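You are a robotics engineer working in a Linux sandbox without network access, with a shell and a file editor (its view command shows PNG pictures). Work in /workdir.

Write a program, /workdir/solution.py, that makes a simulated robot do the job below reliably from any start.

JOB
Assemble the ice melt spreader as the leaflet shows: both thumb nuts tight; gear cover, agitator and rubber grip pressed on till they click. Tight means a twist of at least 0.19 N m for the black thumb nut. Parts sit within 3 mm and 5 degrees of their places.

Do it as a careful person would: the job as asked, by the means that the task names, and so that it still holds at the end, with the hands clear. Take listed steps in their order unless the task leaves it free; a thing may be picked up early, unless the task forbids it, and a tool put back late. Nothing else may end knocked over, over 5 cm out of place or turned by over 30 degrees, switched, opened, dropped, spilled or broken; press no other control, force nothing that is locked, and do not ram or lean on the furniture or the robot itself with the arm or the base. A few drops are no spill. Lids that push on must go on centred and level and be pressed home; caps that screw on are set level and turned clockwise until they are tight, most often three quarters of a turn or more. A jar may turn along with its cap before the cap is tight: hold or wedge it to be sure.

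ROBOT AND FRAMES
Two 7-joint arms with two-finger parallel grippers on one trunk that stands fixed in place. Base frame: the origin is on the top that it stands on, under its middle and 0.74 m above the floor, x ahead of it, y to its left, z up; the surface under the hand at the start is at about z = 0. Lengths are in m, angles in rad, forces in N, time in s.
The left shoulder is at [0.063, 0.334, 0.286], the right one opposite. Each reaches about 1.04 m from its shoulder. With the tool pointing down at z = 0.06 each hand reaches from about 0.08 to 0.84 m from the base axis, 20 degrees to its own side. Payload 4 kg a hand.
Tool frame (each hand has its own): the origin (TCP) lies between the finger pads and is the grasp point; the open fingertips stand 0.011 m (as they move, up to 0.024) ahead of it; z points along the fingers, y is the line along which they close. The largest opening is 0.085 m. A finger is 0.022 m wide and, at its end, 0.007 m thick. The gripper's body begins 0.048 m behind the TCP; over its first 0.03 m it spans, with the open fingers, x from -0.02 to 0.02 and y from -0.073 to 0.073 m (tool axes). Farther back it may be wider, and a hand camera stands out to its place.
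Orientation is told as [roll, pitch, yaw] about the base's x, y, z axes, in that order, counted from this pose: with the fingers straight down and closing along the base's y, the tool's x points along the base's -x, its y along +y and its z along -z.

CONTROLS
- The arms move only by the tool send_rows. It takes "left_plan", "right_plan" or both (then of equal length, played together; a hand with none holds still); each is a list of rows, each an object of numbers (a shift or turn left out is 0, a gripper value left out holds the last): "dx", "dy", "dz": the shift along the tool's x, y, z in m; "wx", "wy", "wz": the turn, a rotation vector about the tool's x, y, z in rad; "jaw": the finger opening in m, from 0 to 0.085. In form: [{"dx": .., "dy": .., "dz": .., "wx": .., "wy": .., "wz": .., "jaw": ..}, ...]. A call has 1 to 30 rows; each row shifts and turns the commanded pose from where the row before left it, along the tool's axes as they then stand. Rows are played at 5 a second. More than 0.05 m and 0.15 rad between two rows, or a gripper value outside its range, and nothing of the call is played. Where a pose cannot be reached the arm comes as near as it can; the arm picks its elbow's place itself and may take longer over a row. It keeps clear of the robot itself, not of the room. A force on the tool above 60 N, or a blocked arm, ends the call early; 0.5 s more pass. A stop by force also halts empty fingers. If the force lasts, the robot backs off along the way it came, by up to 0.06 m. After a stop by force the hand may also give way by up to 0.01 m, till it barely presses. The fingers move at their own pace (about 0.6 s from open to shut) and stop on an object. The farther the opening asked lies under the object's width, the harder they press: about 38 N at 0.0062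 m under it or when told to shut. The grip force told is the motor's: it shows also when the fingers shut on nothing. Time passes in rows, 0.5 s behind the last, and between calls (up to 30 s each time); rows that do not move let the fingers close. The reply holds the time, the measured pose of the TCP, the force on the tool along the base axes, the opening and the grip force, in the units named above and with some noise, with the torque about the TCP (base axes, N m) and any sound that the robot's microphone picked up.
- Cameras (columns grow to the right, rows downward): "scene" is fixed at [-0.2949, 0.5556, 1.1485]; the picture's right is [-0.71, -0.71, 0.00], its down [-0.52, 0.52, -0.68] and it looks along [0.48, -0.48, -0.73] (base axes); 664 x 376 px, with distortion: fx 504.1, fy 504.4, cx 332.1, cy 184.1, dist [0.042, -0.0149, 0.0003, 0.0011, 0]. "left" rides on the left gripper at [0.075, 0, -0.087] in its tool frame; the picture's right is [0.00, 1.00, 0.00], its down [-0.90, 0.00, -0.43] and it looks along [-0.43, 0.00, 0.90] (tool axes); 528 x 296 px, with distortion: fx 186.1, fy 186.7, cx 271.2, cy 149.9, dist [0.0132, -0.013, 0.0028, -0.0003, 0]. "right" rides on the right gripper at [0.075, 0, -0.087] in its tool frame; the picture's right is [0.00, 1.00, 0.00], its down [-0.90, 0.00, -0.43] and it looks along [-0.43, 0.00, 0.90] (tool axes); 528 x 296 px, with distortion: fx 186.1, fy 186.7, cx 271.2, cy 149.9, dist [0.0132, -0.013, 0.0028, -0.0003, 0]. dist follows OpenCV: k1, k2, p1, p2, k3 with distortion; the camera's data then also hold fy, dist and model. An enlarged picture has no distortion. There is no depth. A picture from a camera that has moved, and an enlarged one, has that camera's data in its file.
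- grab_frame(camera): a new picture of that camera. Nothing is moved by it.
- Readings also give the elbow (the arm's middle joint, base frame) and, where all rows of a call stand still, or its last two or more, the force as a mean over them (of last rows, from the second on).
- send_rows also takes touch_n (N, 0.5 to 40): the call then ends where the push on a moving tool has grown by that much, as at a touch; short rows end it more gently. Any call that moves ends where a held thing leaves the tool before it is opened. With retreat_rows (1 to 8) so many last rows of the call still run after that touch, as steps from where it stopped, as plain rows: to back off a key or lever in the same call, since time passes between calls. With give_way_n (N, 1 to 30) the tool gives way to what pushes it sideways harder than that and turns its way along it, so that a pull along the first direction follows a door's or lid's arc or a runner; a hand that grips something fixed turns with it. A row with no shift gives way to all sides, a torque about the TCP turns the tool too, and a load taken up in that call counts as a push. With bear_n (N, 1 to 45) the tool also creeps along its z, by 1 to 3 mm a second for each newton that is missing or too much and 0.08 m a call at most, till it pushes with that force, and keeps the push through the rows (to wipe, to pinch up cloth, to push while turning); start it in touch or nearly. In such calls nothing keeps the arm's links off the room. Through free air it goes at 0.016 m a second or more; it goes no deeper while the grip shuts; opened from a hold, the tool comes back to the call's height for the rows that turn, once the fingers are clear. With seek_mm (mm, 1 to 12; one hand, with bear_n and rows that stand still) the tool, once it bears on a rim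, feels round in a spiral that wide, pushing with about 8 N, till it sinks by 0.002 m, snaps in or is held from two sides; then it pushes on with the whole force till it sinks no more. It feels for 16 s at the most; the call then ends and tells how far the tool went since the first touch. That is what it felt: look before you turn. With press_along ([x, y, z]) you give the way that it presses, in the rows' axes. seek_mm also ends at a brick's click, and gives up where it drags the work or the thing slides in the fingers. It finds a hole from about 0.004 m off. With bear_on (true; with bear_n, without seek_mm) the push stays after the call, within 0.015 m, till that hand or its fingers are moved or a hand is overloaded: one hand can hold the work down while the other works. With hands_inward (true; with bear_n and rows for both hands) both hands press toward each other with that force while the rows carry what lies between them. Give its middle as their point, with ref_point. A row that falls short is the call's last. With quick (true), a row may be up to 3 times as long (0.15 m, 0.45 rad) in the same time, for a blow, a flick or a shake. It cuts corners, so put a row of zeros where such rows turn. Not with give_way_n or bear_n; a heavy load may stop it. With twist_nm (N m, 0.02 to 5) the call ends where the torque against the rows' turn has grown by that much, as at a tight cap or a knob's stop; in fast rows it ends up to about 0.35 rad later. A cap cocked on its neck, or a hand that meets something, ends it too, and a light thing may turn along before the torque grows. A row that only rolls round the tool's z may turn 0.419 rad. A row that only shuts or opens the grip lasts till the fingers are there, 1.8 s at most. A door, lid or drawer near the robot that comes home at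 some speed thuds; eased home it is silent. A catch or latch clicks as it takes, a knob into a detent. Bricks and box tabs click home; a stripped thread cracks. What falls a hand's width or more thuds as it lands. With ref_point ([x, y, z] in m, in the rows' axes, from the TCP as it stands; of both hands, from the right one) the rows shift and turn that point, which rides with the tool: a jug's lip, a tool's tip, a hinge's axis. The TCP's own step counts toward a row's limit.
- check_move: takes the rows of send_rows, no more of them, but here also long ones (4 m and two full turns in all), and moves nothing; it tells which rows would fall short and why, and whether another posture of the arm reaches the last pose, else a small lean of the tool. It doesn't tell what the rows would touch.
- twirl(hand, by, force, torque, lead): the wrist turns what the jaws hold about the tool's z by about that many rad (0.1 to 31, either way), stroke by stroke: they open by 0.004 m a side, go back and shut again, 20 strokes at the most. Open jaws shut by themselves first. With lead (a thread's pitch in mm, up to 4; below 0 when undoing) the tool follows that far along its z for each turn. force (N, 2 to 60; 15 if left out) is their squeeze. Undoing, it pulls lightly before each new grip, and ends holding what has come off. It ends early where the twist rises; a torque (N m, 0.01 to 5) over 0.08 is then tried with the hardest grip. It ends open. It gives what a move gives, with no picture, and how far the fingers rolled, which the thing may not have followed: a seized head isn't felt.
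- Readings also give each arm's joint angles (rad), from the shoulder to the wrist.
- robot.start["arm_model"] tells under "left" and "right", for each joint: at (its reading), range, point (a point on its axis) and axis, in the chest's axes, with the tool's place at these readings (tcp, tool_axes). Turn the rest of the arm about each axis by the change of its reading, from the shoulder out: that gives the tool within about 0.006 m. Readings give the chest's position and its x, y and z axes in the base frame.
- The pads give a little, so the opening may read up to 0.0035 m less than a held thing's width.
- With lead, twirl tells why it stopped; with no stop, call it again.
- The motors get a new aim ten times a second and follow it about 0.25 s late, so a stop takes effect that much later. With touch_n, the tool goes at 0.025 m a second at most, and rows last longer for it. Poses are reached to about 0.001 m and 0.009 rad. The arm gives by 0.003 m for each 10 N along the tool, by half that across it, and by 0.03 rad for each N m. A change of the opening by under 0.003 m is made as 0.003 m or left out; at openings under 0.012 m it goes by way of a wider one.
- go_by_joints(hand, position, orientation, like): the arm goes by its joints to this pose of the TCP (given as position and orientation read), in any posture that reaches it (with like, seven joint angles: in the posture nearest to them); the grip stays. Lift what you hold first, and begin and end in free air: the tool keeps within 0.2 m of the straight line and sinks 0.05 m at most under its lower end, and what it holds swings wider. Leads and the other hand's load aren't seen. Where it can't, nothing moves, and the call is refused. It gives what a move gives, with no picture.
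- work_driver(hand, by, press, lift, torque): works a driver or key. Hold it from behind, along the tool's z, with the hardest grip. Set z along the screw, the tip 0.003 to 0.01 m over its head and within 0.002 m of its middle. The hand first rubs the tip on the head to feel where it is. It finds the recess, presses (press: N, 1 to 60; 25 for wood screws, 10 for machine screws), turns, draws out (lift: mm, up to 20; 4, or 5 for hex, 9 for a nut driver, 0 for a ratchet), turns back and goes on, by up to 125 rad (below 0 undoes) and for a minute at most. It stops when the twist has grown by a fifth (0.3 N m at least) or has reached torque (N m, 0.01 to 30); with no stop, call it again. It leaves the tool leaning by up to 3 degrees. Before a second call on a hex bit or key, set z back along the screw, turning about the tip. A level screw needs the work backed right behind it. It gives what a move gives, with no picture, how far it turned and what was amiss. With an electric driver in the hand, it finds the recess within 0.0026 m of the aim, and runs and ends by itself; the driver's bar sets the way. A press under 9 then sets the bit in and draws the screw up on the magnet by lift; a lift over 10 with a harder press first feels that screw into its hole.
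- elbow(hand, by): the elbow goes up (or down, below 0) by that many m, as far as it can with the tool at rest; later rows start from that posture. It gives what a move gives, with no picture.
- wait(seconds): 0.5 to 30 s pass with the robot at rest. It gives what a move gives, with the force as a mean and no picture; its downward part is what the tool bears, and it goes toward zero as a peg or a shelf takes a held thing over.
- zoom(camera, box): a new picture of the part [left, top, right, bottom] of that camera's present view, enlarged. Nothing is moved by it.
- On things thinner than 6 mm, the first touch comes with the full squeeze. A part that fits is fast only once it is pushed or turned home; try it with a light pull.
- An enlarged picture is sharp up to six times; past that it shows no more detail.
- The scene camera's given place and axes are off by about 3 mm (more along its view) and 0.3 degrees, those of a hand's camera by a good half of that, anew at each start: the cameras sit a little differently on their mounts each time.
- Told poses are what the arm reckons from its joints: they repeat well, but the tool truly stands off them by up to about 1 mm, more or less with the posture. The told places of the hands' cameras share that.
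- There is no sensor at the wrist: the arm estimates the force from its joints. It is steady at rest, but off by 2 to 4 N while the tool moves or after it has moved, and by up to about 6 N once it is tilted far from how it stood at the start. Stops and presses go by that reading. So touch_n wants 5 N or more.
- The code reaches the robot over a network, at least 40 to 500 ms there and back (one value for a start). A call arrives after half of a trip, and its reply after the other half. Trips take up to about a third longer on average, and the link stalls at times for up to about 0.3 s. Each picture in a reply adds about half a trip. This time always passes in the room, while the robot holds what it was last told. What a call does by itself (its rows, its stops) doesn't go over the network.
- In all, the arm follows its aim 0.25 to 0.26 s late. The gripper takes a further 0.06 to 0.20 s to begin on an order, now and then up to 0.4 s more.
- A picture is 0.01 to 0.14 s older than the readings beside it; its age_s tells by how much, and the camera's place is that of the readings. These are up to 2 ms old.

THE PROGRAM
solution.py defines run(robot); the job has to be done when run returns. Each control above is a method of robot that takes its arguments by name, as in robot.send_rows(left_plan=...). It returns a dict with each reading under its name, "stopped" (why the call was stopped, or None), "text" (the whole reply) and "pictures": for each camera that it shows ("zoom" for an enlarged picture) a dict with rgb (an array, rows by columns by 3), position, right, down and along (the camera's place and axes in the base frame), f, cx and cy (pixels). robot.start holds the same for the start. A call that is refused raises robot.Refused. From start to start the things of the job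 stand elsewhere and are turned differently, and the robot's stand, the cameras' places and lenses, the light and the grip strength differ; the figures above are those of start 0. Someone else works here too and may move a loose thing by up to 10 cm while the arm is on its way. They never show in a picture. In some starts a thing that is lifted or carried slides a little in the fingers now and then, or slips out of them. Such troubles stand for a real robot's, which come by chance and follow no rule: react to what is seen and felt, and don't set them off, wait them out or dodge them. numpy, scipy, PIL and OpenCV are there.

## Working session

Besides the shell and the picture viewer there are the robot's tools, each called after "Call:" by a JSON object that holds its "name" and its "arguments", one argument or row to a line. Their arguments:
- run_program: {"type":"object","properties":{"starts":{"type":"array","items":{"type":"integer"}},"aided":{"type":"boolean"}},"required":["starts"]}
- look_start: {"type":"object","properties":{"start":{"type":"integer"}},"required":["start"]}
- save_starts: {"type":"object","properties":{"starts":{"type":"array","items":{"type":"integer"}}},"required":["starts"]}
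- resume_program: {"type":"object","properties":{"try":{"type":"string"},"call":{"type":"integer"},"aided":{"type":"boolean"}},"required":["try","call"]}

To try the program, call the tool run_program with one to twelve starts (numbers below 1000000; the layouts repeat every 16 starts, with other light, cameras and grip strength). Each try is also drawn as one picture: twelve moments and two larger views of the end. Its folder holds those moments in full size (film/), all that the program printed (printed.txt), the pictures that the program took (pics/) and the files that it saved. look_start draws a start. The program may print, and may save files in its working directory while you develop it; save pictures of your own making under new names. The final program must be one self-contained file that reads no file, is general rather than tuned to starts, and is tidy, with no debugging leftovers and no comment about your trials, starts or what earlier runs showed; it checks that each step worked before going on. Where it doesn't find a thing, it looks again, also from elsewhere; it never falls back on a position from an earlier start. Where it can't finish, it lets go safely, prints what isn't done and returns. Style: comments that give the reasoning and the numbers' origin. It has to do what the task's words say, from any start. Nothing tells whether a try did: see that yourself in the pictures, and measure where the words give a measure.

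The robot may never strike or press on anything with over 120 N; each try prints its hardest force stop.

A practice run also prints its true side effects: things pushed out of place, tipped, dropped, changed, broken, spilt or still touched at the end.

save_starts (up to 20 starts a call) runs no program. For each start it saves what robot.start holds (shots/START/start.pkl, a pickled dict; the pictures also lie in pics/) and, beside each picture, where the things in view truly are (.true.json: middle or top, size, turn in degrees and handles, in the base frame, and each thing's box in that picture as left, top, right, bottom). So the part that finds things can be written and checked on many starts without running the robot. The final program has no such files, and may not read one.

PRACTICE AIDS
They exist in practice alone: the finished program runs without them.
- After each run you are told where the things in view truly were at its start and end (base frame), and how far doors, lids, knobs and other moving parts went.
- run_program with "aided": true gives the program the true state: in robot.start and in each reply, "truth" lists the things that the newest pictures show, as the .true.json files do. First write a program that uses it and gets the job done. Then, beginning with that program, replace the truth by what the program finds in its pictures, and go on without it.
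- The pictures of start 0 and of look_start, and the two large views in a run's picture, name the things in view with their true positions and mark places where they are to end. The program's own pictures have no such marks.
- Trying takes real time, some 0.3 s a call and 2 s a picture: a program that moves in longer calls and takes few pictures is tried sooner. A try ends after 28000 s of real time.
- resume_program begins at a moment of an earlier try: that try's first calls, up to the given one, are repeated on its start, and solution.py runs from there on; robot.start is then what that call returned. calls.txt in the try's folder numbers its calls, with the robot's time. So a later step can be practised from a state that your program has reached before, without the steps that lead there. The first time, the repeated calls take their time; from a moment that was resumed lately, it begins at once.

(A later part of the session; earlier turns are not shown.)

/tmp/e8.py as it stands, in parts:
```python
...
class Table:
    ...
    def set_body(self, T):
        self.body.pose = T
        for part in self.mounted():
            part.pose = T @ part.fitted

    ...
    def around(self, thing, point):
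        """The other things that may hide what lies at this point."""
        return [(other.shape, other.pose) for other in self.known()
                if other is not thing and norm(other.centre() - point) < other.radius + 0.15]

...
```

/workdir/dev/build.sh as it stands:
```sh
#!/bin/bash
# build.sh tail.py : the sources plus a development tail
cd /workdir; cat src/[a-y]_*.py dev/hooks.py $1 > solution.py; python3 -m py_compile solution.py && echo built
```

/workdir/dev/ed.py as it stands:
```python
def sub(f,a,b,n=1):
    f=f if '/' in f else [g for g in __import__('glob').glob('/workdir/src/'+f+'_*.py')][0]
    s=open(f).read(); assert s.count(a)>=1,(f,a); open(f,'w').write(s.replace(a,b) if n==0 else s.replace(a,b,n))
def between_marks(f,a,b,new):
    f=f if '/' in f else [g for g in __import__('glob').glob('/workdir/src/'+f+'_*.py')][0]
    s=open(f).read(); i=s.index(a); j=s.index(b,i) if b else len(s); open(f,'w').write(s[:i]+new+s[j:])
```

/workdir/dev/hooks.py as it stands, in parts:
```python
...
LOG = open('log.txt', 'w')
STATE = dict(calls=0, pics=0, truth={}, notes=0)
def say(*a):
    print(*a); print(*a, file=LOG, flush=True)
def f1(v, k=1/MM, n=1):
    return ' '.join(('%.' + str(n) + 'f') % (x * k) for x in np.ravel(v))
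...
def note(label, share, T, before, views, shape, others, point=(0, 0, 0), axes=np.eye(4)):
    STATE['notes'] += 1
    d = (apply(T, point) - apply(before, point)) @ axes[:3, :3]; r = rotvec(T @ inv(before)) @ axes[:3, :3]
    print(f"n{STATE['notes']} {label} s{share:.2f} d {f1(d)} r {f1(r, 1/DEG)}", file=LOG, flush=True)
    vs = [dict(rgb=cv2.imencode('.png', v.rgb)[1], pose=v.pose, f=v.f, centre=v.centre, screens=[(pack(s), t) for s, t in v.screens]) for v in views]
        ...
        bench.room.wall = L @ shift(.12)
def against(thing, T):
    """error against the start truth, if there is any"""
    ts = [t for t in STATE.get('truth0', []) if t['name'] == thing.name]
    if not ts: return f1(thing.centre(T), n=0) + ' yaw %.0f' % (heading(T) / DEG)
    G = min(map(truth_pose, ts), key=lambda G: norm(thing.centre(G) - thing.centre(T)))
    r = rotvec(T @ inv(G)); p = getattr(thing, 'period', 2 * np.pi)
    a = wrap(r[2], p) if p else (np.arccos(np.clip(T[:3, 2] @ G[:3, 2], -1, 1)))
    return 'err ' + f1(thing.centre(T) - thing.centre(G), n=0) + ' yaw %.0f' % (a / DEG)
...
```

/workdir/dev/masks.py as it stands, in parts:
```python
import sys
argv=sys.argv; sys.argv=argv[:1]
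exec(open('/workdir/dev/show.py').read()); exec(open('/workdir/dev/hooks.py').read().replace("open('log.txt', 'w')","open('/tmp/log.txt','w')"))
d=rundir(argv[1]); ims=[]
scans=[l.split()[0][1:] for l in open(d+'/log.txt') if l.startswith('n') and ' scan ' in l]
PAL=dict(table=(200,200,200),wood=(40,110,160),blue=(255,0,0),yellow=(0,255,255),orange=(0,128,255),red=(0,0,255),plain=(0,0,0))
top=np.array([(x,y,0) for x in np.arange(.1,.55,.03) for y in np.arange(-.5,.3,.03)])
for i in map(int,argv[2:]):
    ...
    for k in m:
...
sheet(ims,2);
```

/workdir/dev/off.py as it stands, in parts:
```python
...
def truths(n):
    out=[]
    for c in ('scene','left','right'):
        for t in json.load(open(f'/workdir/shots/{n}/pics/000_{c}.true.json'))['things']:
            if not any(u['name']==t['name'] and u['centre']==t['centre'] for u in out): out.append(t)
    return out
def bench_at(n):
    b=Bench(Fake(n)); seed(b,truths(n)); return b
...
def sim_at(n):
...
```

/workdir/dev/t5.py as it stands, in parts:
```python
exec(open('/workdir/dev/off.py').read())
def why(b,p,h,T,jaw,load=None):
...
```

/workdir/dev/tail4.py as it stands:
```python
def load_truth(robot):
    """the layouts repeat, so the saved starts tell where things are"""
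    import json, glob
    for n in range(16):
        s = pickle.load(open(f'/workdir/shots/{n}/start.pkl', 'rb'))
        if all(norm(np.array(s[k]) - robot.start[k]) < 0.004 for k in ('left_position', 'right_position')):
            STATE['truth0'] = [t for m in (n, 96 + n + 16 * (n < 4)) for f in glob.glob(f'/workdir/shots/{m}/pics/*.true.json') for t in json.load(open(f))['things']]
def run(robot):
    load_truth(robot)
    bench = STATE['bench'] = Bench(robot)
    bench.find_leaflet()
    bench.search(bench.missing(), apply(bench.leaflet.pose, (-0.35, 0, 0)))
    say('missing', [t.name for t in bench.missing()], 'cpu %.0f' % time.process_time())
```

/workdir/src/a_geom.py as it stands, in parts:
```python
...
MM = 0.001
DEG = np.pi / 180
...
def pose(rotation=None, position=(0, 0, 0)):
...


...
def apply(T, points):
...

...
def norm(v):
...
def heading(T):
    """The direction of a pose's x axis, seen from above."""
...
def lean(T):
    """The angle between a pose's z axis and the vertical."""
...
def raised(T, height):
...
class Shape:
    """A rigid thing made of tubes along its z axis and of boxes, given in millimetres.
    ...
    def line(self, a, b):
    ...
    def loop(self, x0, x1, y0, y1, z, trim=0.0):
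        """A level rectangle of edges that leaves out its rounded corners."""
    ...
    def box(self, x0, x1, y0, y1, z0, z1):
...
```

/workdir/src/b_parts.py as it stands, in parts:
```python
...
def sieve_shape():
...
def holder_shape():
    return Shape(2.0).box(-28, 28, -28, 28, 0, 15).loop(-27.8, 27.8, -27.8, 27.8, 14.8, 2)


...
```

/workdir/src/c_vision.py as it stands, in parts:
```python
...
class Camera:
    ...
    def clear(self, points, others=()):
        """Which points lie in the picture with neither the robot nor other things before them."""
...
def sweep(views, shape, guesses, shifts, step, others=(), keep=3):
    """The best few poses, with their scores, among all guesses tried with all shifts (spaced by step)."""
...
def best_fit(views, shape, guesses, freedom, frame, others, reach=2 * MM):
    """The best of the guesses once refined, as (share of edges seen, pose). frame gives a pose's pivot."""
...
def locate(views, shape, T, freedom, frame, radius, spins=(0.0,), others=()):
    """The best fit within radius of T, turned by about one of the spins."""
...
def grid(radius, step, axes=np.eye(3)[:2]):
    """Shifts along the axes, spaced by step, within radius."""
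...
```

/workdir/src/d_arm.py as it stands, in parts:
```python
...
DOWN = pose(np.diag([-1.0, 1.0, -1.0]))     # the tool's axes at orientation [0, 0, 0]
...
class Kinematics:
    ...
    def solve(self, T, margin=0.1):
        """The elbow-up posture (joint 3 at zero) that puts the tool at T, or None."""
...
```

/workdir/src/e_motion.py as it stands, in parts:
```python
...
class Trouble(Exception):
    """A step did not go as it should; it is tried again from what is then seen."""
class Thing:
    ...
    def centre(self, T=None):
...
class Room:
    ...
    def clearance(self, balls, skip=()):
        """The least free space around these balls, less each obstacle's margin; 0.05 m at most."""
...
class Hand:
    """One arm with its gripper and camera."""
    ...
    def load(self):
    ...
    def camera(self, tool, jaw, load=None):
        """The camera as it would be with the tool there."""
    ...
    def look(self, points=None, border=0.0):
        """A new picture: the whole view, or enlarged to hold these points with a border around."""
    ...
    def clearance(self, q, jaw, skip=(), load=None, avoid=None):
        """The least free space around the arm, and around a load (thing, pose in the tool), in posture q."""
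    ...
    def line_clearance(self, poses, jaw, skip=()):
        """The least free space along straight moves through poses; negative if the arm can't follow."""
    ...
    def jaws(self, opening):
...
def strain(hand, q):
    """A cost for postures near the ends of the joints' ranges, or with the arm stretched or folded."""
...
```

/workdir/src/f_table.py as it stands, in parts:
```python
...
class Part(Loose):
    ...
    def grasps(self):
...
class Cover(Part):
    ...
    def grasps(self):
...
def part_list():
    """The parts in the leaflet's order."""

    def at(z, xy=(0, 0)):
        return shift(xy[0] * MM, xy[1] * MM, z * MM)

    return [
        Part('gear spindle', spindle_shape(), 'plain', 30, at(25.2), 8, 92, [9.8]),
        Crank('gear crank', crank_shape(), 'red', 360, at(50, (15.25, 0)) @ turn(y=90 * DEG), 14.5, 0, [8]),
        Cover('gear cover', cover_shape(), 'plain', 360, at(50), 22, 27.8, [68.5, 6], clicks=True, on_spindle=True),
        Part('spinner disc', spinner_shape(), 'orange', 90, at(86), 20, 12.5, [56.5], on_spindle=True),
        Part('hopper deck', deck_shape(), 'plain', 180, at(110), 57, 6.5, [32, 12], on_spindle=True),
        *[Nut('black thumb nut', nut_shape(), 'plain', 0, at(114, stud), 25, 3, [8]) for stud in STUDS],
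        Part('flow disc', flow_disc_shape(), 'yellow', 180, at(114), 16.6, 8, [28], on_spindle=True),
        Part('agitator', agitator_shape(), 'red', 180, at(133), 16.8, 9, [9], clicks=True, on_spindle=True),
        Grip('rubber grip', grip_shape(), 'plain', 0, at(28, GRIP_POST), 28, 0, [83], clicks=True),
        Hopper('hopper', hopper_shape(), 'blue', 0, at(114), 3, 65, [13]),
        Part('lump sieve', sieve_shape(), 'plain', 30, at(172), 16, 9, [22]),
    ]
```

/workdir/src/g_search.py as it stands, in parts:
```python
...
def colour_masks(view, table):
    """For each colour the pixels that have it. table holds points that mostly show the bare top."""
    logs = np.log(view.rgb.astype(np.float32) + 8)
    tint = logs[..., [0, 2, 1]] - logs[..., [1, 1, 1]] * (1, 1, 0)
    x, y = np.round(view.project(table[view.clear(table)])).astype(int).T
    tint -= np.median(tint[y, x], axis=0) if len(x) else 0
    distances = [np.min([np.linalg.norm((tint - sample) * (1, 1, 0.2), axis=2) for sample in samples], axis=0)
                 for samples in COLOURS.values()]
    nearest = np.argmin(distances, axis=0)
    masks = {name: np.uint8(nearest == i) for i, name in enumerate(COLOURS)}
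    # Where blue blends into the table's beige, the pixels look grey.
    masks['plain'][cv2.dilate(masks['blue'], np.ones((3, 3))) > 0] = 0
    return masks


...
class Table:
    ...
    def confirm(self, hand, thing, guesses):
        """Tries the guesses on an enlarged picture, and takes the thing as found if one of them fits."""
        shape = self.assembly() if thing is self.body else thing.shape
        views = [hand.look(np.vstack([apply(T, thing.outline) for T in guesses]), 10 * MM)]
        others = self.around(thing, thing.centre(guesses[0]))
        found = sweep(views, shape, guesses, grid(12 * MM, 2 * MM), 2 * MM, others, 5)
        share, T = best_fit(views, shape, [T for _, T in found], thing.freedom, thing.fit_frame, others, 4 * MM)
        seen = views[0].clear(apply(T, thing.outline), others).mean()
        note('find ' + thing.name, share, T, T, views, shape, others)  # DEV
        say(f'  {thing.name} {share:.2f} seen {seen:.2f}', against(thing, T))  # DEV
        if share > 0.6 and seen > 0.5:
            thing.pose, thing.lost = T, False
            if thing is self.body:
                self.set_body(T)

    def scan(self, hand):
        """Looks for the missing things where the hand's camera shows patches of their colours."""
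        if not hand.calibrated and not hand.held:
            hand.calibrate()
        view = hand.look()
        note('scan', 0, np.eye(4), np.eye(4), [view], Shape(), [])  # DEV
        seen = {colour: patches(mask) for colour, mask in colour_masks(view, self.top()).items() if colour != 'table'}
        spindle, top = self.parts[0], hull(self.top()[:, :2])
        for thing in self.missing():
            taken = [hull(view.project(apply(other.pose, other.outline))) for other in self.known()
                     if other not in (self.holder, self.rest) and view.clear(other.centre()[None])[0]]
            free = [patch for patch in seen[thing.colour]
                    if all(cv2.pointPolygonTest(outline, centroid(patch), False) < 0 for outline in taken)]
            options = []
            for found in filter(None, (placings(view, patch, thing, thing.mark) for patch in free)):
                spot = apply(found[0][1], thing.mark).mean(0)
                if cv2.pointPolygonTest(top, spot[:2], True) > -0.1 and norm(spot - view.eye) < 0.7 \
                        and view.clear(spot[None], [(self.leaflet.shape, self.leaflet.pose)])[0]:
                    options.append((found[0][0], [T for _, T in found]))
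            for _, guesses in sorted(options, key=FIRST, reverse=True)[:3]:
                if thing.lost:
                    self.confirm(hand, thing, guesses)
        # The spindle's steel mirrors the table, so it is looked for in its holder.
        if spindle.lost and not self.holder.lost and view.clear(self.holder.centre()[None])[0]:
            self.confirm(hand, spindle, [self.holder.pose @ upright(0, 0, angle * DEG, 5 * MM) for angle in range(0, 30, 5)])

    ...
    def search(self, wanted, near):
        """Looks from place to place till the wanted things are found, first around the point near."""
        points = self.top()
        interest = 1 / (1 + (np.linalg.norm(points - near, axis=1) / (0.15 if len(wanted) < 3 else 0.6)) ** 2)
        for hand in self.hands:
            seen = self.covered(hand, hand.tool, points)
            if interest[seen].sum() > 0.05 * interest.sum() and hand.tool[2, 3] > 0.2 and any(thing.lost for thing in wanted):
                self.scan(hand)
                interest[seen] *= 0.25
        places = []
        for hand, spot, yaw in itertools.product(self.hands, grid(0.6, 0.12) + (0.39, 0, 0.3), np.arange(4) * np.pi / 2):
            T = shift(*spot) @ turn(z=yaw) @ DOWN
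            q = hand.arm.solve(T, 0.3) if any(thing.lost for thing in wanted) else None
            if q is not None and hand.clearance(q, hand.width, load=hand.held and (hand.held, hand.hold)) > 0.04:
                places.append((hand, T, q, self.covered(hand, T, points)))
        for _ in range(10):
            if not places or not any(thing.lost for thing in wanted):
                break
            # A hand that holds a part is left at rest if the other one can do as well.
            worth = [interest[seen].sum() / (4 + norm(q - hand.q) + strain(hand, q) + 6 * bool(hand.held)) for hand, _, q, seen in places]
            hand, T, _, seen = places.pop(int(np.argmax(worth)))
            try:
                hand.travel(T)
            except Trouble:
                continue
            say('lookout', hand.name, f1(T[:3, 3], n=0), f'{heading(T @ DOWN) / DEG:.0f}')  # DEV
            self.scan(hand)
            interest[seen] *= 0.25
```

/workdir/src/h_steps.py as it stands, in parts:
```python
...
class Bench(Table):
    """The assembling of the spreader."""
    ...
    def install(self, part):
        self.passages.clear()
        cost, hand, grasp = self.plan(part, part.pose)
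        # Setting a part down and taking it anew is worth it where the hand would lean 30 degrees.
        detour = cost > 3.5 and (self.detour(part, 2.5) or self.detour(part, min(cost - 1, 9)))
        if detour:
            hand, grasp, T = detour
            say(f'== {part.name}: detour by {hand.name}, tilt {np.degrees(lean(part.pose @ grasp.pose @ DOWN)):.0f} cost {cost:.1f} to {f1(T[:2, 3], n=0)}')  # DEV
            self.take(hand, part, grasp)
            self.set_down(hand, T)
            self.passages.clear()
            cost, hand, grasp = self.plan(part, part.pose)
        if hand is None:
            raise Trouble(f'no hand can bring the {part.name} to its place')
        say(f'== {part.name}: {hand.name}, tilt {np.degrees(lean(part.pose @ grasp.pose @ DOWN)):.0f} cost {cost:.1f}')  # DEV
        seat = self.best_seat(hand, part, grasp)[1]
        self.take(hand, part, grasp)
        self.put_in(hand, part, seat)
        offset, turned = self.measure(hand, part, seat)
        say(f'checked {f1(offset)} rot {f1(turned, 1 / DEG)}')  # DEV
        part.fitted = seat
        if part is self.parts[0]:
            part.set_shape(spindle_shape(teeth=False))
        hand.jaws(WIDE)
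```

View /tmp/b.png

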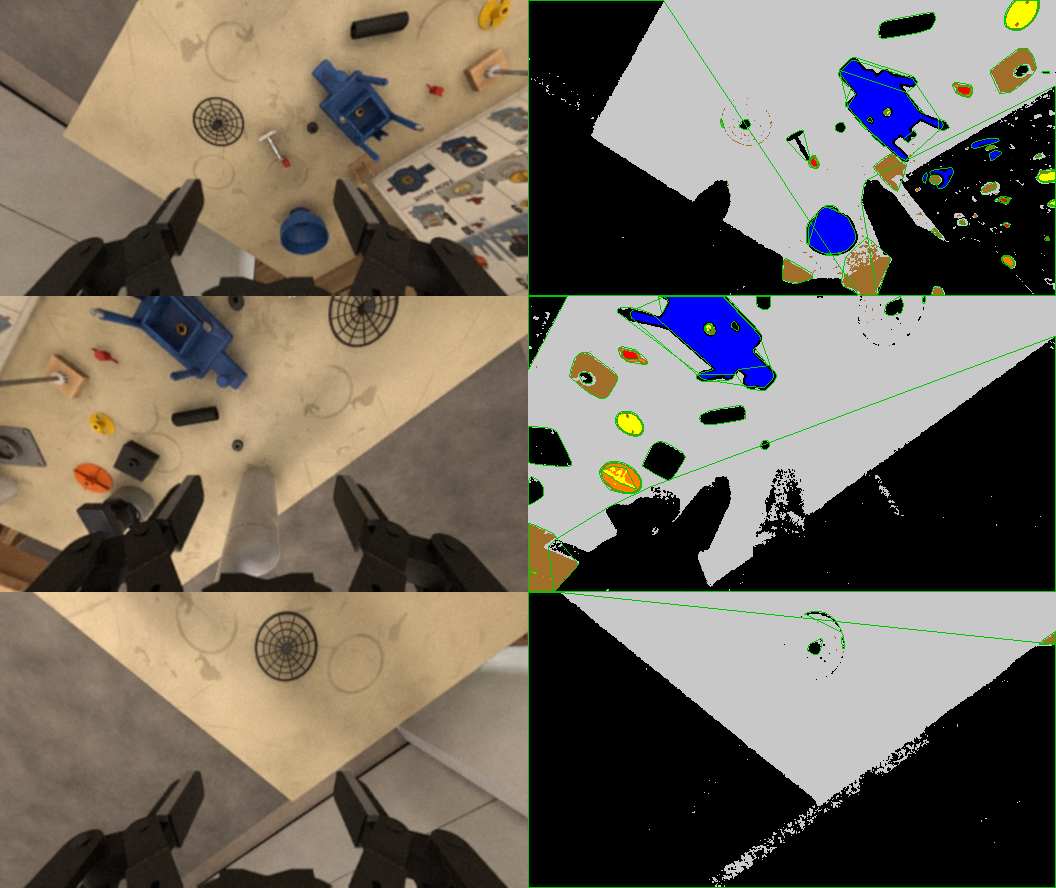

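View /tmp/a.png

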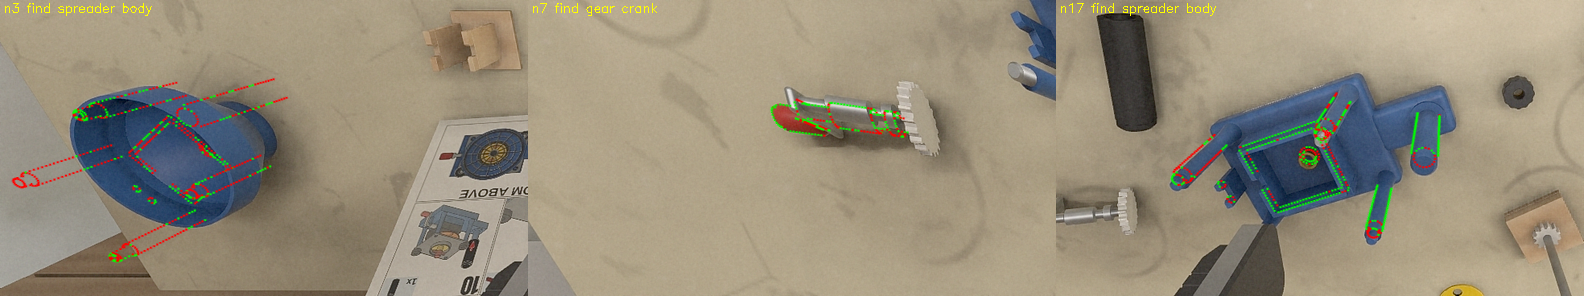

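```bash
cd /workdir && cat > /tmp/e9.py <<'EOF'
exec(open('/workdir/dev/ed.py').read())
sub('g', '''np.ones((3, 3))) > 0] = 0
''', '''np.ones((5, 5))) > 0] = 0
    # The sieve's ribs are too thin to show a colour, but they are darker than the gaps between them.
    masks['mesh'] = np.uint8(cv2.morphologyEx(logs[..., 1], cv2.MORPH_BLACKHAT, np.ones((9, 9))) > 0.3)
''')
sub('f', "sieve_shape(), 'plain'", "sieve_shape(), 'mesh'")
sub('b', '''    return Shape(2.0).box(-28, 28, -28, 28, 0, 15).loop(-27.8, 27.8, -27.8, 27.8, 14.8, 2)''',
'''    s = Shape(2.0).box(-28, 28, -28, 28, 0, 15).loop(-27.8, 27.8, -27.8, 27.8, 14.8, 2).loop(-28, 28, -28, 28, 0, 2)
    for x, y in itertools.product((-27.8, 27.8), repeat=2):
        s.line((x, y, 1), (x, y, 14))
    return s''')
between_marks('g', "        views = [hand.look(np.vstack(", "            thing.pose, thing.lost = T, False", '''        others = self.around(thing, thing.centre(guesses[0]))
        if hand.camera(hand.tool, hand.width).clear(apply(guesses[0], thing.outline), others).mean() < 0.5:
            return
        views = [hand.look(np.vstack([apply(T, thing.outline) for T in guesses]), 10 * MM)]
        found = sweep(views, shape, guesses, grid(12 * MM, 2 * MM), 2 * MM, others, 5)
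        share, T = best_fit(views, shape, [T for _, T in found], thing.freedom, thing.fit_frame, others, 4 * MM)
        # The fit may have caught on edges next to the right ones, so its surroundings are tried too.
        if 0.4 < share < 0.85:
            spins = np.arange(-6, 7) * 1.5 * MM / thing.radius
            share, T = locate(views, shape, T, thing.freedom, thing.fit_frame, 9 * MM, spins, others)
        note('find ' + thing.name, share, T, T, views, shape, others)  # DEV
        say(f'  {thing.name} {share:.2f}', against(thing, T))  # DEV
        if share > 0.65:
''')
sub('g', "if other not in (self.holder, self.rest) and view", "if (other is not self.rest or thing.colour != 'red') and view")
sub('/workdir/dev/hooks.py', "def against(", '''def load_truth(robot):
    """the layouts repeat, so the saved starts tell where things are"""
    import json, glob
    n = int(STATE.get('layout', -1))
    if 'truth' in robot.start: STATE['truth0'] = list(robot.start['truth'])
    else: return
    body = [t for t in STATE['truth0'] if t['name'] == 'spreader leaflet'][0]
    for f in glob.glob('/workdir/shots/*/pics/*.true.json'):
        ts = json.load(open(f))['things']
        if any(t['name'] == body['name'] and t['centre'] == body['centre'] for t in ts): STATE['truth0'] += ts
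def against(''')
between_marks('/workdir/dev/tail4.py', 'def load_truth', 'def run', '')
sub('g', "        say(f'  {thing.name} {share:.2f}', against(thing, T))  # DEV", "        (say if share > 0.55 else log)(f'  {thing.name.split()[-1]} {share:.2f}', against(thing, T))  # DEV")
sub('g', "say('lookout'", "log('lookout'")
sub('/workdir/dev/hooks.py', "def f1(", "def log(*a):\n    print(*a, file=LOG, flush=True)\ndef f1(")
sub('/workdir/dev/tail4.py', "'cpu %.0f' % time.process_time()", "'cpu %.0f' % time.process_time(), STATE['pics'], 'pics'")
EOF
python3 /tmp/e9.py; dev/build.sh dev/tail4.py; sed -i 's/plain=(0,0,0))/plain=(0,0,0),mesh=(255,0,255))/' dev/masks.py; python3 dev/masks.py 119 1 7
```

```text
built
```

View /tmp/a.png

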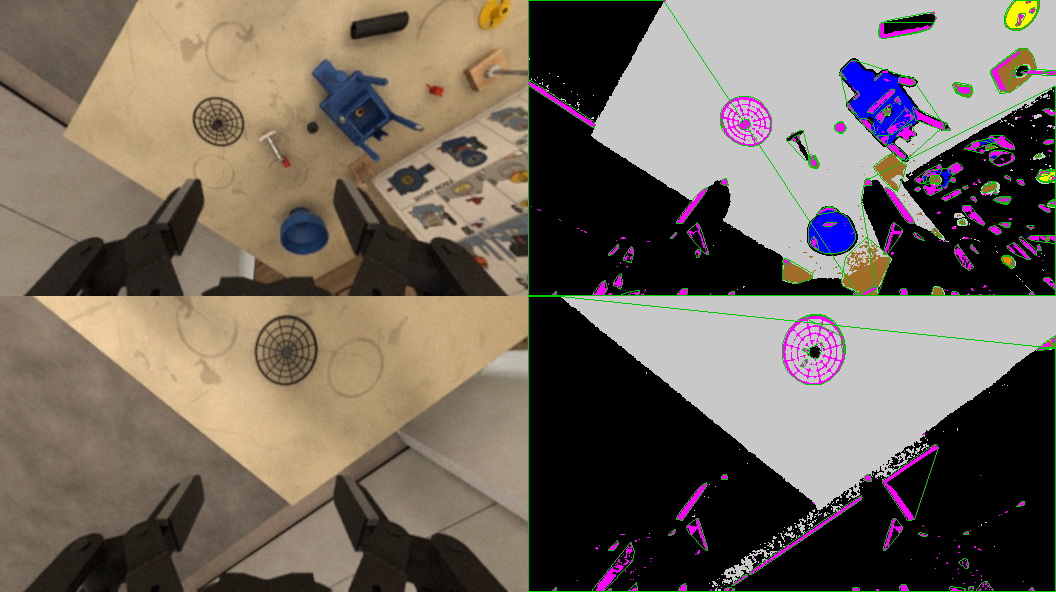

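```bash
cd /workdir && cat > dev/t4.py <<'EOF'
exec(open('/workdir/dev/off.py').read())
Bench.fit_part=lambda *a,**k:None; Bench.fit_body=lambda *a,**k:None; Bench.fit_spindle=lambda *a:None; Bench.fit_hold=lambda *a:None
def _measure(s,hand,part,seat): part.fitted=seat; part.pose=s.body.pose@seat; return np.zeros(3),np.zeros(3)
Bench.measure=_measure
def _screw(s,hand,nut):
    q=hand.q.copy(); worst=1
    for a in np.arange(-3,3.01,0.3): q[6]=a; worst=min(worst,hand.clearance(q,0.04,[nut]))
    if worst<0: print('TWIRL-HITS %.0f'%(worst/MM),end=' ')
    hand.jaws(0.04)
Bench.screw_down=_screw
Hand.look=lambda *a,**k:None
refine=lambda views,shape,T,*a,**k:T
support=lambda *a,**k:(1.0,100)
note=lambda *a,**k:None
trace=lambda *a:None
def say(*a):
    if a[0].startswith('STUCK'): print(*a,end=' ')
    if a[0].startswith('=='):
        w=a[0].split(':'); (float(w[1].split('cost')[1].split()[0])>2.5 or 'detour' in a[0]) and print(w[0].split()[-1],w[1].replace(', tilt ','').replace(' cost ','/').replace('left','l').replace('right','r').replace(' detour by','D').strip(),end=' | ')
for n in map(int,sys.argv[1:]):
    b=sim_at(n); t0=time.time(); print(n,end=': ')
    for p in b.parts:
        try:
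            if p.pose is None: raise Trouble('?')
            b.install(p)
        except Trouble as e:
            print('!!',p.name,e,end=' | '); p.fitted=p.seat; p.pose=b.body.pose@p.seat
            for h in b.hands: h.held=None
    print('%.0fs %d calls'%(time.time()-t0,b.robot.n),flush=True)
EOF
python3 - <<'EOF'
exec(open('/workdir/dev/ed.py').read())
sub('/workdir/dev/off.py', """    return out
def bench_at""", """    extra={4:[dict(name='agitator',centre=[0.045,-0.157,0.009],yaw=-93.0)]}.get(n,[])
    m=96+n+16*(n<4)
    for c in ('scene','left','right') if n<16 else []:
        for t in json.load(open(f'/workdir/shots/{m}/pics/000_{c}.true.json'))['things']+extra:
            if not any(u['name']==t['name'] and norm(np.array(u['centre'])-t['centre'])<0.01 for u in out): out.append(t)
    return out
def bench_at""")
EOF
(python3 dev/t4.py 0 1 2 3 4 5 6 7 > /tmp/o1.txt 2>&1 &  python3 dev/t4.py 8 9 10 11 12 13 14 15 > /tmp/o2.txt 2>&1; wait); cat /tmp/o1.txt /tmp/o2.txt
```

```text
0: crank D l9/inf to 277 147 | crank r1/3.0 | nut D l30/inf to 320 80 | grip D l10/inf to 382 3 | 28s 301 calls
1: crank D r20/inf to 518 145 | 11s 260 calls
2: 8s 246 calls
3: crank D l1/inf to 370 44 | crank l21/5.1 | SHORT left -0.00 0.44 0.00 2.40 -0.00 0.30 -1.99 ['put_in', 'lower', 'move'] grip r29/3.0 | 39s 265 calls
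4: crank D r6/4.4 to 445 76 | crank r1/3.2 | cover D r12/3.9 to 401 87 | 46s 282 calls
5: crank D l9/inf to 361 165 | crank r21/4.1 | 43s 270 calls
6: crank l14/3.0 | cover D l28/7.6 to 287 -78 | 13s 266 calls
7: STUCK start 50.0 goal 10.0 spots 0 0.00 -0.85 -0.00 1.70 -0.00 1.60 -0.00 | 1.39 0.79 0.00 1.30 0.00 1.05 2.43 | 0.26 -0.85 0.00 1.70 0.00 1.60 0.00 !! hopper deck the right arm finds no free way | nut D r15/inf to 440 -80 | 13s 251 calls
8: crank r10/2.6 | 10s 258 calls
9: grip l29/3.4 | 10s 248 calls
10: crank D l1/4.0 to 275 84 | nut D r15/inf to 400 0 | STUCK start 50.0 goal 12.2 spots 0 -0.00 -0.85 0.00 1.70 0.00 1.60 0.00 | 1.38 1.00 0.00 0.86 0.17 1.08 2.44 | 0.39 0.25 0.00 1.94 -0.00 0.95 -1.77 !! agitator the left arm finds no free way | grip l29/2.7 | 14s 264 calls
11: 10s 259 calls
12: crank r11/3.5 | STUCK start 50.0 goal 40.2 spots 0 0.00 -0.85 -0.00 1.70 -0.00 1.60 -0.00 | 0.99 0.42 0.00 1.67 0.03 1.23 0.15 | 1.11 0.50 0.00 1.56 0.00 1.08 2.19 !! gear crank the right arm finds no free way | STUCK start 50.0 goal 40.6 spots 0 -0.52 -0.85 -0.00 1.70 -0.00 1.60 -0.00 | 1.57 0.64 0.00 1.58 -0.00 0.93 1.14 | 1.27 0.78 0.00 1.36 0.24 1.28 0.62 !! spinner disc the right arm finds no free way | STUCK start 50.0 goal 24.2 spots 0 -0.52 -0.85 -0.00 1.70 -0.00 1.60 -0.00 | 1.29 0.99 0.00 0.88 -0.00 1.28 -0.35 | 1.27 0.78 0.00 1.36 0.24 1.28 0.62 !! hopper deck the right arm finds no free way | !! black thumb nut ? | STUCK start 50.0 goal 15.4 spots 0 0.00 -0.85 -0.00 1.70 -0.00 1.60 -0.00 | 0.96 0.14 0.00 1.92 -0.00 1.09 -1.64 | 0.79 0.30 0.00 1.55 0.00 1.29 0.00 !! hopper the right arm finds no free way | STUCK start 50.0 goal 11.0 spots 0 0.00 -0.85 -0.00 1.70 -0.00 1.60 -0.00 | 0.87 0.12 0.00 1.95 -0.00 1.08 -2.33 | 0.79 0.30 0.00 1.55 0.00 1.29 0.00 !! lump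 sieve the right arm finds no free way | 8s 156 calls
13: crank D r36/inf to 177 201 | grip r25/3.0 | 17s 270 calls
14: nut D r15/inf to 400 -40 | STUCK start 50.0 goal 13.9 spots 0 -0.26 -0.85 -0.00 1.70 -0.00 1.60 -0.00 | 1.17 0.65 0.00 1.62 0.23 1.62 0.25 | 1.09 0.68 0.00 1.19 -0.00 1.27 0.03 !! rubber grip the right arm finds no free way | 11s 248 calls
15: !! gear crank no hand can bring the gear crank to its place | cover D r0/5.6 to 394 77 | STUCK start 50.0 goal 13.7 spots 0 0.00 -0.85 -0.00 1.70 -0.00 1.60 -0.00 | 1.39 1.03 0.00 0.71 0.00 1.41 -0.64 | -0.52 -0.85 0.00 1.70 0.00 1.60 0.00 !! gear cover the right arm finds no free way | disc l30/2.6 | nut D r15/inf to 400 40 | STUCK start 50.0 goal 47.8 spots 0 0.00 -0.85 -0.00 1.70 -0.00 1.60 -0.00 | 1.38 1.19 0.00 0.46 -0.01 1.23 0.03 | -0.00 -0.85 0.00 1.70 0.00 1.60 0.00 !! black thumb nut the right arm finds no free way | 40s 192 calls
```

```bash
cd /workdir && cat > /tmp/p1.py <<'EOF'
exec(open('/workdir/dev/off.py').read())
b=bench_at(0); print(b.hands[0].arm.limits.round(2).tolist(), b.hands[0].arm.signs, b.hands[0].arm.upper, b.hands[0].arm.fore, b.hands[0].arm.hand)
for n in (15,3,13,5):
    b=bench_at(n); c=b.parts[1]; s=b.parts[0]; s.fitted=s.seat; b.set_body(b.body.pose)
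    print(n,'body',f1(b.body.pose[:2,3],n=0),'%.0f'%(heading(b.body.pose)/DEG))
    for g in c.grasps():
        if g.fits:
            out=[]
            for h in b.hands:
                T=b.body.pose@c.seat@g.pose; q=h.arm.solve(T,0.2); q0=h.arm.solve(T,-3)
                out.append(h.name[0]+(' q '+(f1(q0,1,1) if q0 is not None else 'none') if q is None else ' room %.0f strain %.1f'%(h.line_clearance([raised(T,0.06),T],g.width+6*MM,[c])/MM,strain(h,q))))
            print('   tilt %.0f cost %.1f'%(lean(T@DOWN)/DEG,g.cost),' | '.join(out))
    if n==3: break
EOF
python3 /tmp/p1.py
```

```text
[[-3.05, 3.05], [-2.2, 2.2], [-3.05, 3.05], [0.03, 2.53], [-3.05, 3.05], [-2.04, 2.04], [-3.05, 3.05]] [-1.  1.  1.  1.  1.  1.  1.] 0.4207852798627357 0.3143061731871546 0.3095005684894683
15 body 156 184 121
   tilt 0 cost 1.3 l q none | r room -22 strain 0.1
   tilt 0 cost 2.8 l q none | r room -26 strain 0.1
   tilt 10 cost 0.7 l q none | r room -50 strain 0.4
   tilt 10 cost 2.2 l q none | r room -50 strain 0.2
   tilt 20 cost 0.0 l q none | r room -51 strain 0.7
   tilt 20 cost 1.5 l q none | r room -51 strain 0.5
   tilt 30 cost 0.7 l q none | r q 1.6 1.4 0.0 0.2 0.3 1.9 -2.6
   tilt 30 cost 2.2 l q none | r q 1.6 1.4 0.0 0.2 0.3 1.9 0.5
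   tilt 40 cost 1.3 l q none | r q none
   tilt 40 cost 2.8 l q none | r q none
3 body 368 252 114
   tilt 0 cost 1.3 l room -7 strain 1.5 | r room -7 strain 1.1
   tilt 0 cost 2.8 l room 3 strain 1.5 | r room 3 strain 1.1
   tilt 10 cost 0.7 l q none | r q none
   tilt 10 cost 2.2 l q none | r q none
   tilt 20 cost 0.0 l q -0.4 0.5 0.0 2.5 -1.1 0.4 2.7 | r q none
   tilt 20 cost 1.5 l q -0.4 0.5 0.0 2.5 -1.1 0.4 -0.4 | r q none
   tilt 30 cost 0.7 l q -0.6 0.6 0.0 2.5 -1.3 0.5 3.0 | r q none
   tilt 30 cost 2.2 l q -0.6 0.6 0.0 2.5 -1.3 0.5 -0.1 | r q none
   tilt 40 cost 1.3 l q -0.8 0.7 0.0 2.4 -1.2 0.7 -3.1 | r q none
   tilt 40 cost 2.8 l room 4 strain 1.9 | r q none
```

```bash
cd /workdir && wc -l src/*.py dev/*.py && cat dev/build.sh && cat src/a_geom.py
```

```text
   248 src/a_geom.py
   146 src/b_parts.py
   210 src/c_vision.py
   116 src/d_arm.py
   341 src/e_motion.py
   185 src/f_table.py
   214 src/g_search.py
   391 src/h_steps.py
    64 dev/base.py
     6 dev/ed.py
   118 dev/hooks.py
   108 dev/lib.py
    15 dev/masks.py
     4 dev/meas.py
    17 dev/mont.py
    45 dev/off.py
    38 dev/show.py
    13 dev/t1.py
    19 dev/t2.py
    18 dev/t3.py
    29 dev/t4.py
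    20 dev/t5.py
    16 dev/tail1.py
    15 dev/tail2.py
     4 dev/tail3.py
     6 dev/tail4.py
  2406 total
#!/bin/bash
# build.sh tail.py : the sources plus a development tail
cd /workdir; cat src/[a-y]_*.py dev/hooks.py $1 > solution.py; python3 -m py_compile solution.py && echo built
import collections
import functools
import itertools
import operator

import cv2
import numpy as np
from scipy.sparse.csgraph import dijkstra
from scipy.spatial.distance import cdist
from scipy.spatial.transform import Rotation

MM = 0.001
DEG = np.pi / 180
UP = np.array([0.0, 0.0, 1.0])
FIRST = operator.itemgetter(0)


# ---------------------------------------------------------------- poses
# A pose is a 4 x 4 matrix; lengths are in metres unless they are marked MM.

def pose(rotation=None, position=(0, 0, 0)):
    T = np.eye(4)
    if rotation is not None:
        T[:3, :3] = rotation
    T[:3, 3] = position
    return T


def shift(x=0.0, y=0.0, z=0.0):
    return pose(None, (x, y, z))


def turn(x=0.0, y=0.0, z=0.0):
    """The pose that turns by this rotation vector."""
    return pose(cv2.Rodrigues(np.array([x, y, z], float))[0])


def inv(T):
    return pose(T[:3, :3].T, -T[:3, :3].T @ T[:3, 3])


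def apply(T, points):
    return np.asarray(points, float) @ T[:3, :3].T + T[:3, 3]


def rotvec(T):
    return Rotation.from_matrix(T[:3, :3]).as_rotvec()


def norm(v):
    return float(np.linalg.norm(v))


def unit(v):
    return v / (np.linalg.norm(v, axis=-1, keepdims=True) + 1e-12)


def wrap(angle, period=2 * np.pi):
    return (angle + period / 2) % period - period / 2


def heading(T):
    """The direction of a pose's x axis, seen from above."""
    return float(np.arctan2(T[1, 0], T[0, 0]))


def lean(T):
    """The angle between a pose's z axis and the vertical."""
    return float(np.arccos(np.clip(T[2, 2], -1, 1)))


def upright(x, y, yaw=0.0, z=0.0):
    return shift(x, y, z) @ turn(z=yaw)


def nudge(T, twist, frame):
    """T, shifted along and turned about the axes of frame (three shifts, three turns)."""
    return frame @ shift(*twist[:3]) @ turn(*twist[3:]) @ inv(frame) @ T


def raised(T, height):
    return shift(z=height) @ T


def spun(T, angle, centre):
    """T, turned about the vertical through centre."""
    return nudge(T, (0, 0, 0, 0, 0, angle), shift(*centre))


def between(A, B, share):
    """The pose that lies this share of the way from A to B."""
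    T = A @ turn(*(share * rotvec(inv(A) @ B)))
    T[:3, 3] = A[:3, 3] + share * (B[:3, 3] - A[:3, 3])
    return T


# ---------------------------------------------------------------- shapes

class Shape:
    """A rigid thing made of tubes along its z axis and of boxes, given in millimetres.

    The solids tell what the thing hides and what it fills; the edges are what is looked for
    in pictures."""

    def __init__(self, spacing=2.0):
        self.spacing = spacing
        self.tubes = np.zeros((0, 6))       # x, y, z0, z1, outer radius, inner radius
        self.boxes = np.zeros((0, 2, 3))    # lower and upper corner
        self.points = np.zeros((0, 3))
        self.tangents = np.zeros((0, 3))
        self.rounds = []                    # round walls, whose outline depends on the viewpoint
        self.tags = []  # DEV

    def _edge(self, points, tangents):
        self.points = np.vstack([self.points, points * MM])
        self.tangents = np.vstack([self.tangents, unit(tangents)])

    def _along(self, length):
        count = max(2, int(length / self.spacing))
        return (np.arange(count) + 0.5) / count

    def line(self, a, b):
        a, b = np.array(a, float), np.array(b, float)
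        share = self._along(norm(b - a))[:, None]
        self._edge(a + share * (b - a), np.tile(b - a, (len(share), 1)))
        self.tags += [('line', tuple(a), tuple(b))] * len(share)  # DEV
        return self

    def loop(self, x0, x1, y0, y1, z, trim=0.0):
        """A level rectangle of edges that leaves out its rounded corners."""
        for y in (y0, y1):
            self.line((x0 + trim, y, z), (x1 - trim, y, z))
        for x in (x0, x1):
            self.line((x, y0 + trim, z), (x, y1 - trim, z))
        return self

    def ring(self, r, z, at=(0, 0)):
        a = 2 * np.pi * self._along(max(2 * np.pi * r, 20 * self.spacing))
        c, s = np.cos(a), np.sin(a)
        self._edge(np.c_[at[0] + r * c, at[1] + r * s, z + 0 * a], np.c_[-s, c, 0 * a])
        self.tags += [('ring', r, z, at)] * len(a)  # DEV
        return self

    def tube(self, r, z0, z1, at=(0, 0), hole=0.0, top=None, wall=True):
        """A cylinder or, with another radius at the top, a cone; a cone is filled with slices."""
        top = r if top is None else top
        levels = np.linspace(0, 1, 2 + int(abs(top - r) / 3))
        for lo, hi in zip(levels, levels[1:]):
            outer = r + (top - r) * (lo if top > r else hi)
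            inner = hole and hole + outer - r
            row = [*at, z0 + lo * (z1 - z0), z0 + hi * (z1 - z0), outer, inner]
            self.tubes = np.vstack([self.tubes, np.array(row) * MM])
        if wall:
            self.rounds.append((np.array(at) * MM, z0 * MM, z1 * MM, r * MM, top * MM, self._along(z1 - z0)))
        return self

    def box(self, x0, x1, y0, y1, z0, z1):
        corners = np.sort([[x0, y0, z0], [x1, y1, z1]], axis=0) * MM
        self.boxes = np.concatenate([self.boxes, corners[None]])
        return self

    def edges(self, eye):
        """Edge points and their directions for a viewer at eye, all in the shape's own frame."""
        points, tangents = [self.points], [self.tangents]
        self.last_tags = list(self.tags)  # DEV
        for at, z0, z1, r0, r1, share in self.rounds:
            d = eye[:2] - at
            reach = r0 + (r1 - r0) * (eye[2] - z0) / (z1 - z0)
            if abs(reach) > 0.95 * norm(d):
                continue
            for side in (-1, 1):
                a = np.arctan2(d[1], d[0]) + side * np.arccos(reach / norm(d))
                out = np.array([np.cos(a), np.sin(a)])
                lo, hi = np.r_[at + r0 * out, z0], np.r_[at + r1 * out, z1]
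                points.append(lo + share[:, None] * (hi - lo))
                tangents.append(np.tile(unit(hi - lo), (len(share), 1)))
                self.last_tags += [('wall', round(r0 / MM, 2), round(z0 / MM, 1), round(z1 / MM, 1), tuple(np.round(at / MM, 1)))] * len(share)  # DEV
        return np.vstack(points), np.vstack(tangents)

    def hides(self, points, eye, grow=-0.4 * MM):
        """Which lines of sight from points to eye pass through the solids, grown by so much."""
        p, d = points[:, None, :], (eye - points)[:, None, :] + 1e-12
        hidden = np.zeros(len(points), bool)
        if len(self.boxes):
            a, b = (self.boxes[:, 0] - grow - p) / d, (self.boxes[:, 1] + grow - p) / d
            enter, leave = np.minimum(a, b).max(2), np.maximum(a, b).min(2)
            hidden |= (np.maximum(enter, 0) < np.minimum(leave, 1)).any(1)
        if len(self.tubes):
            x, y, z0, z1, outer, inner = self.tubes.T
            a, b = (z0 - grow - p[..., 2]) / d[..., 2], (z1 + grow - p[..., 2]) / d[..., 2]
            enter, leave = np.maximum(np.minimum(a, b), 0), np.minimum(np.maximum(a, b), 1)
            px, py, dx, dy = p[..., 0] - x, p[..., 1] - y, d[..., 0], d[..., 1]

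            def radius(t):
                return np.hypot(px + t * dx, py + t * dy)

            nearest = np.clip(-(px * dx + py * dy) / (dx * dx + dy * dy), enter, leave)
            farthest = np.maximum(radius(enter), radius(leave))
            hidden |= ((enter < leave) & (radius(nearest) < outer + grow)
                       & ((farthest > inner - grow) | (inner == 0))).any(1)
        return hidden

    def distance(self, points):
        """How far points lie from the solids (zero inside them)."""
        p = points[:, None, :]
        best = np.full(len(points), np.inf)
        if len(self.boxes):
            out = np.maximum(np.maximum(self.boxes[:, 0] - p, p - self.boxes[:, 1]), 0)
            best = np.sqrt((out * out).sum(2).min(1))
        if len(self.tubes):
            x, y, z0, z1, outer, inner = self.tubes.T
            r = np.hypot(p[..., 0] - x, p[..., 1] - y)
            across = np.maximum(np.maximum(r - outer, inner - r), 0)
            along = np.maximum(np.maximum(z0 - p[..., 2], p[..., 2] - z1), 0)
            best = np.minimum(best, np.hypot(across, along).min(1))
        return best

    def outline(self):
        """Some points spread over the shape's outside."""
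        corners = [list(itertools.product(*box.T)) for box in self.boxes]
        a = np.arange(12) * np.pi / 6
        rims = [np.c_[x + r * np.cos(a), y + r * np.sin(a), z + 0 * a]
                for x, y, z0, z1, r, _ in self.tubes for z in np.linspace(z0, z1, 2 + int((z1 - z0) / 0.02))]
        points = np.vstack(corners + rims)
        return points[np.unique(np.round(points / (8 * MM)), axis=0, return_index=True)[1]]


class Group:
    """Several shapes that are treated as one, each at its pose, which may also flatten it."""

    def __init__(self, members):
        self.members = [(shape, T, np.linalg.inv(T)) for shape, T in members]

    def edges(self, eye):
        found = [(shape.edges(apply(back, eye)), T) for shape, T, back in self.members]
        return np.vstack([apply(T, p) for (p, _), T in found]), np.vstack([t @ T[:3, :3].T for (_, t), T in found])

    def hides(self, points, eye, grow=-0.4 * MM):
        hidden = np.zeros(len(points), bool)
        for shape, _, back in self.members:
            hidden[~hidden] = shape.hides(apply(back, points[~hidden]), apply(back, eye), grow)
        return hidden

    def distance(self, points):
        return np.min([shape.distance(apply(back, points)) for shape, _, back in self.members], axis=0)

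    def outline(self):
        return np.vstack([apply(T, shape.outline()) for shape, T, _ in self.members])
```

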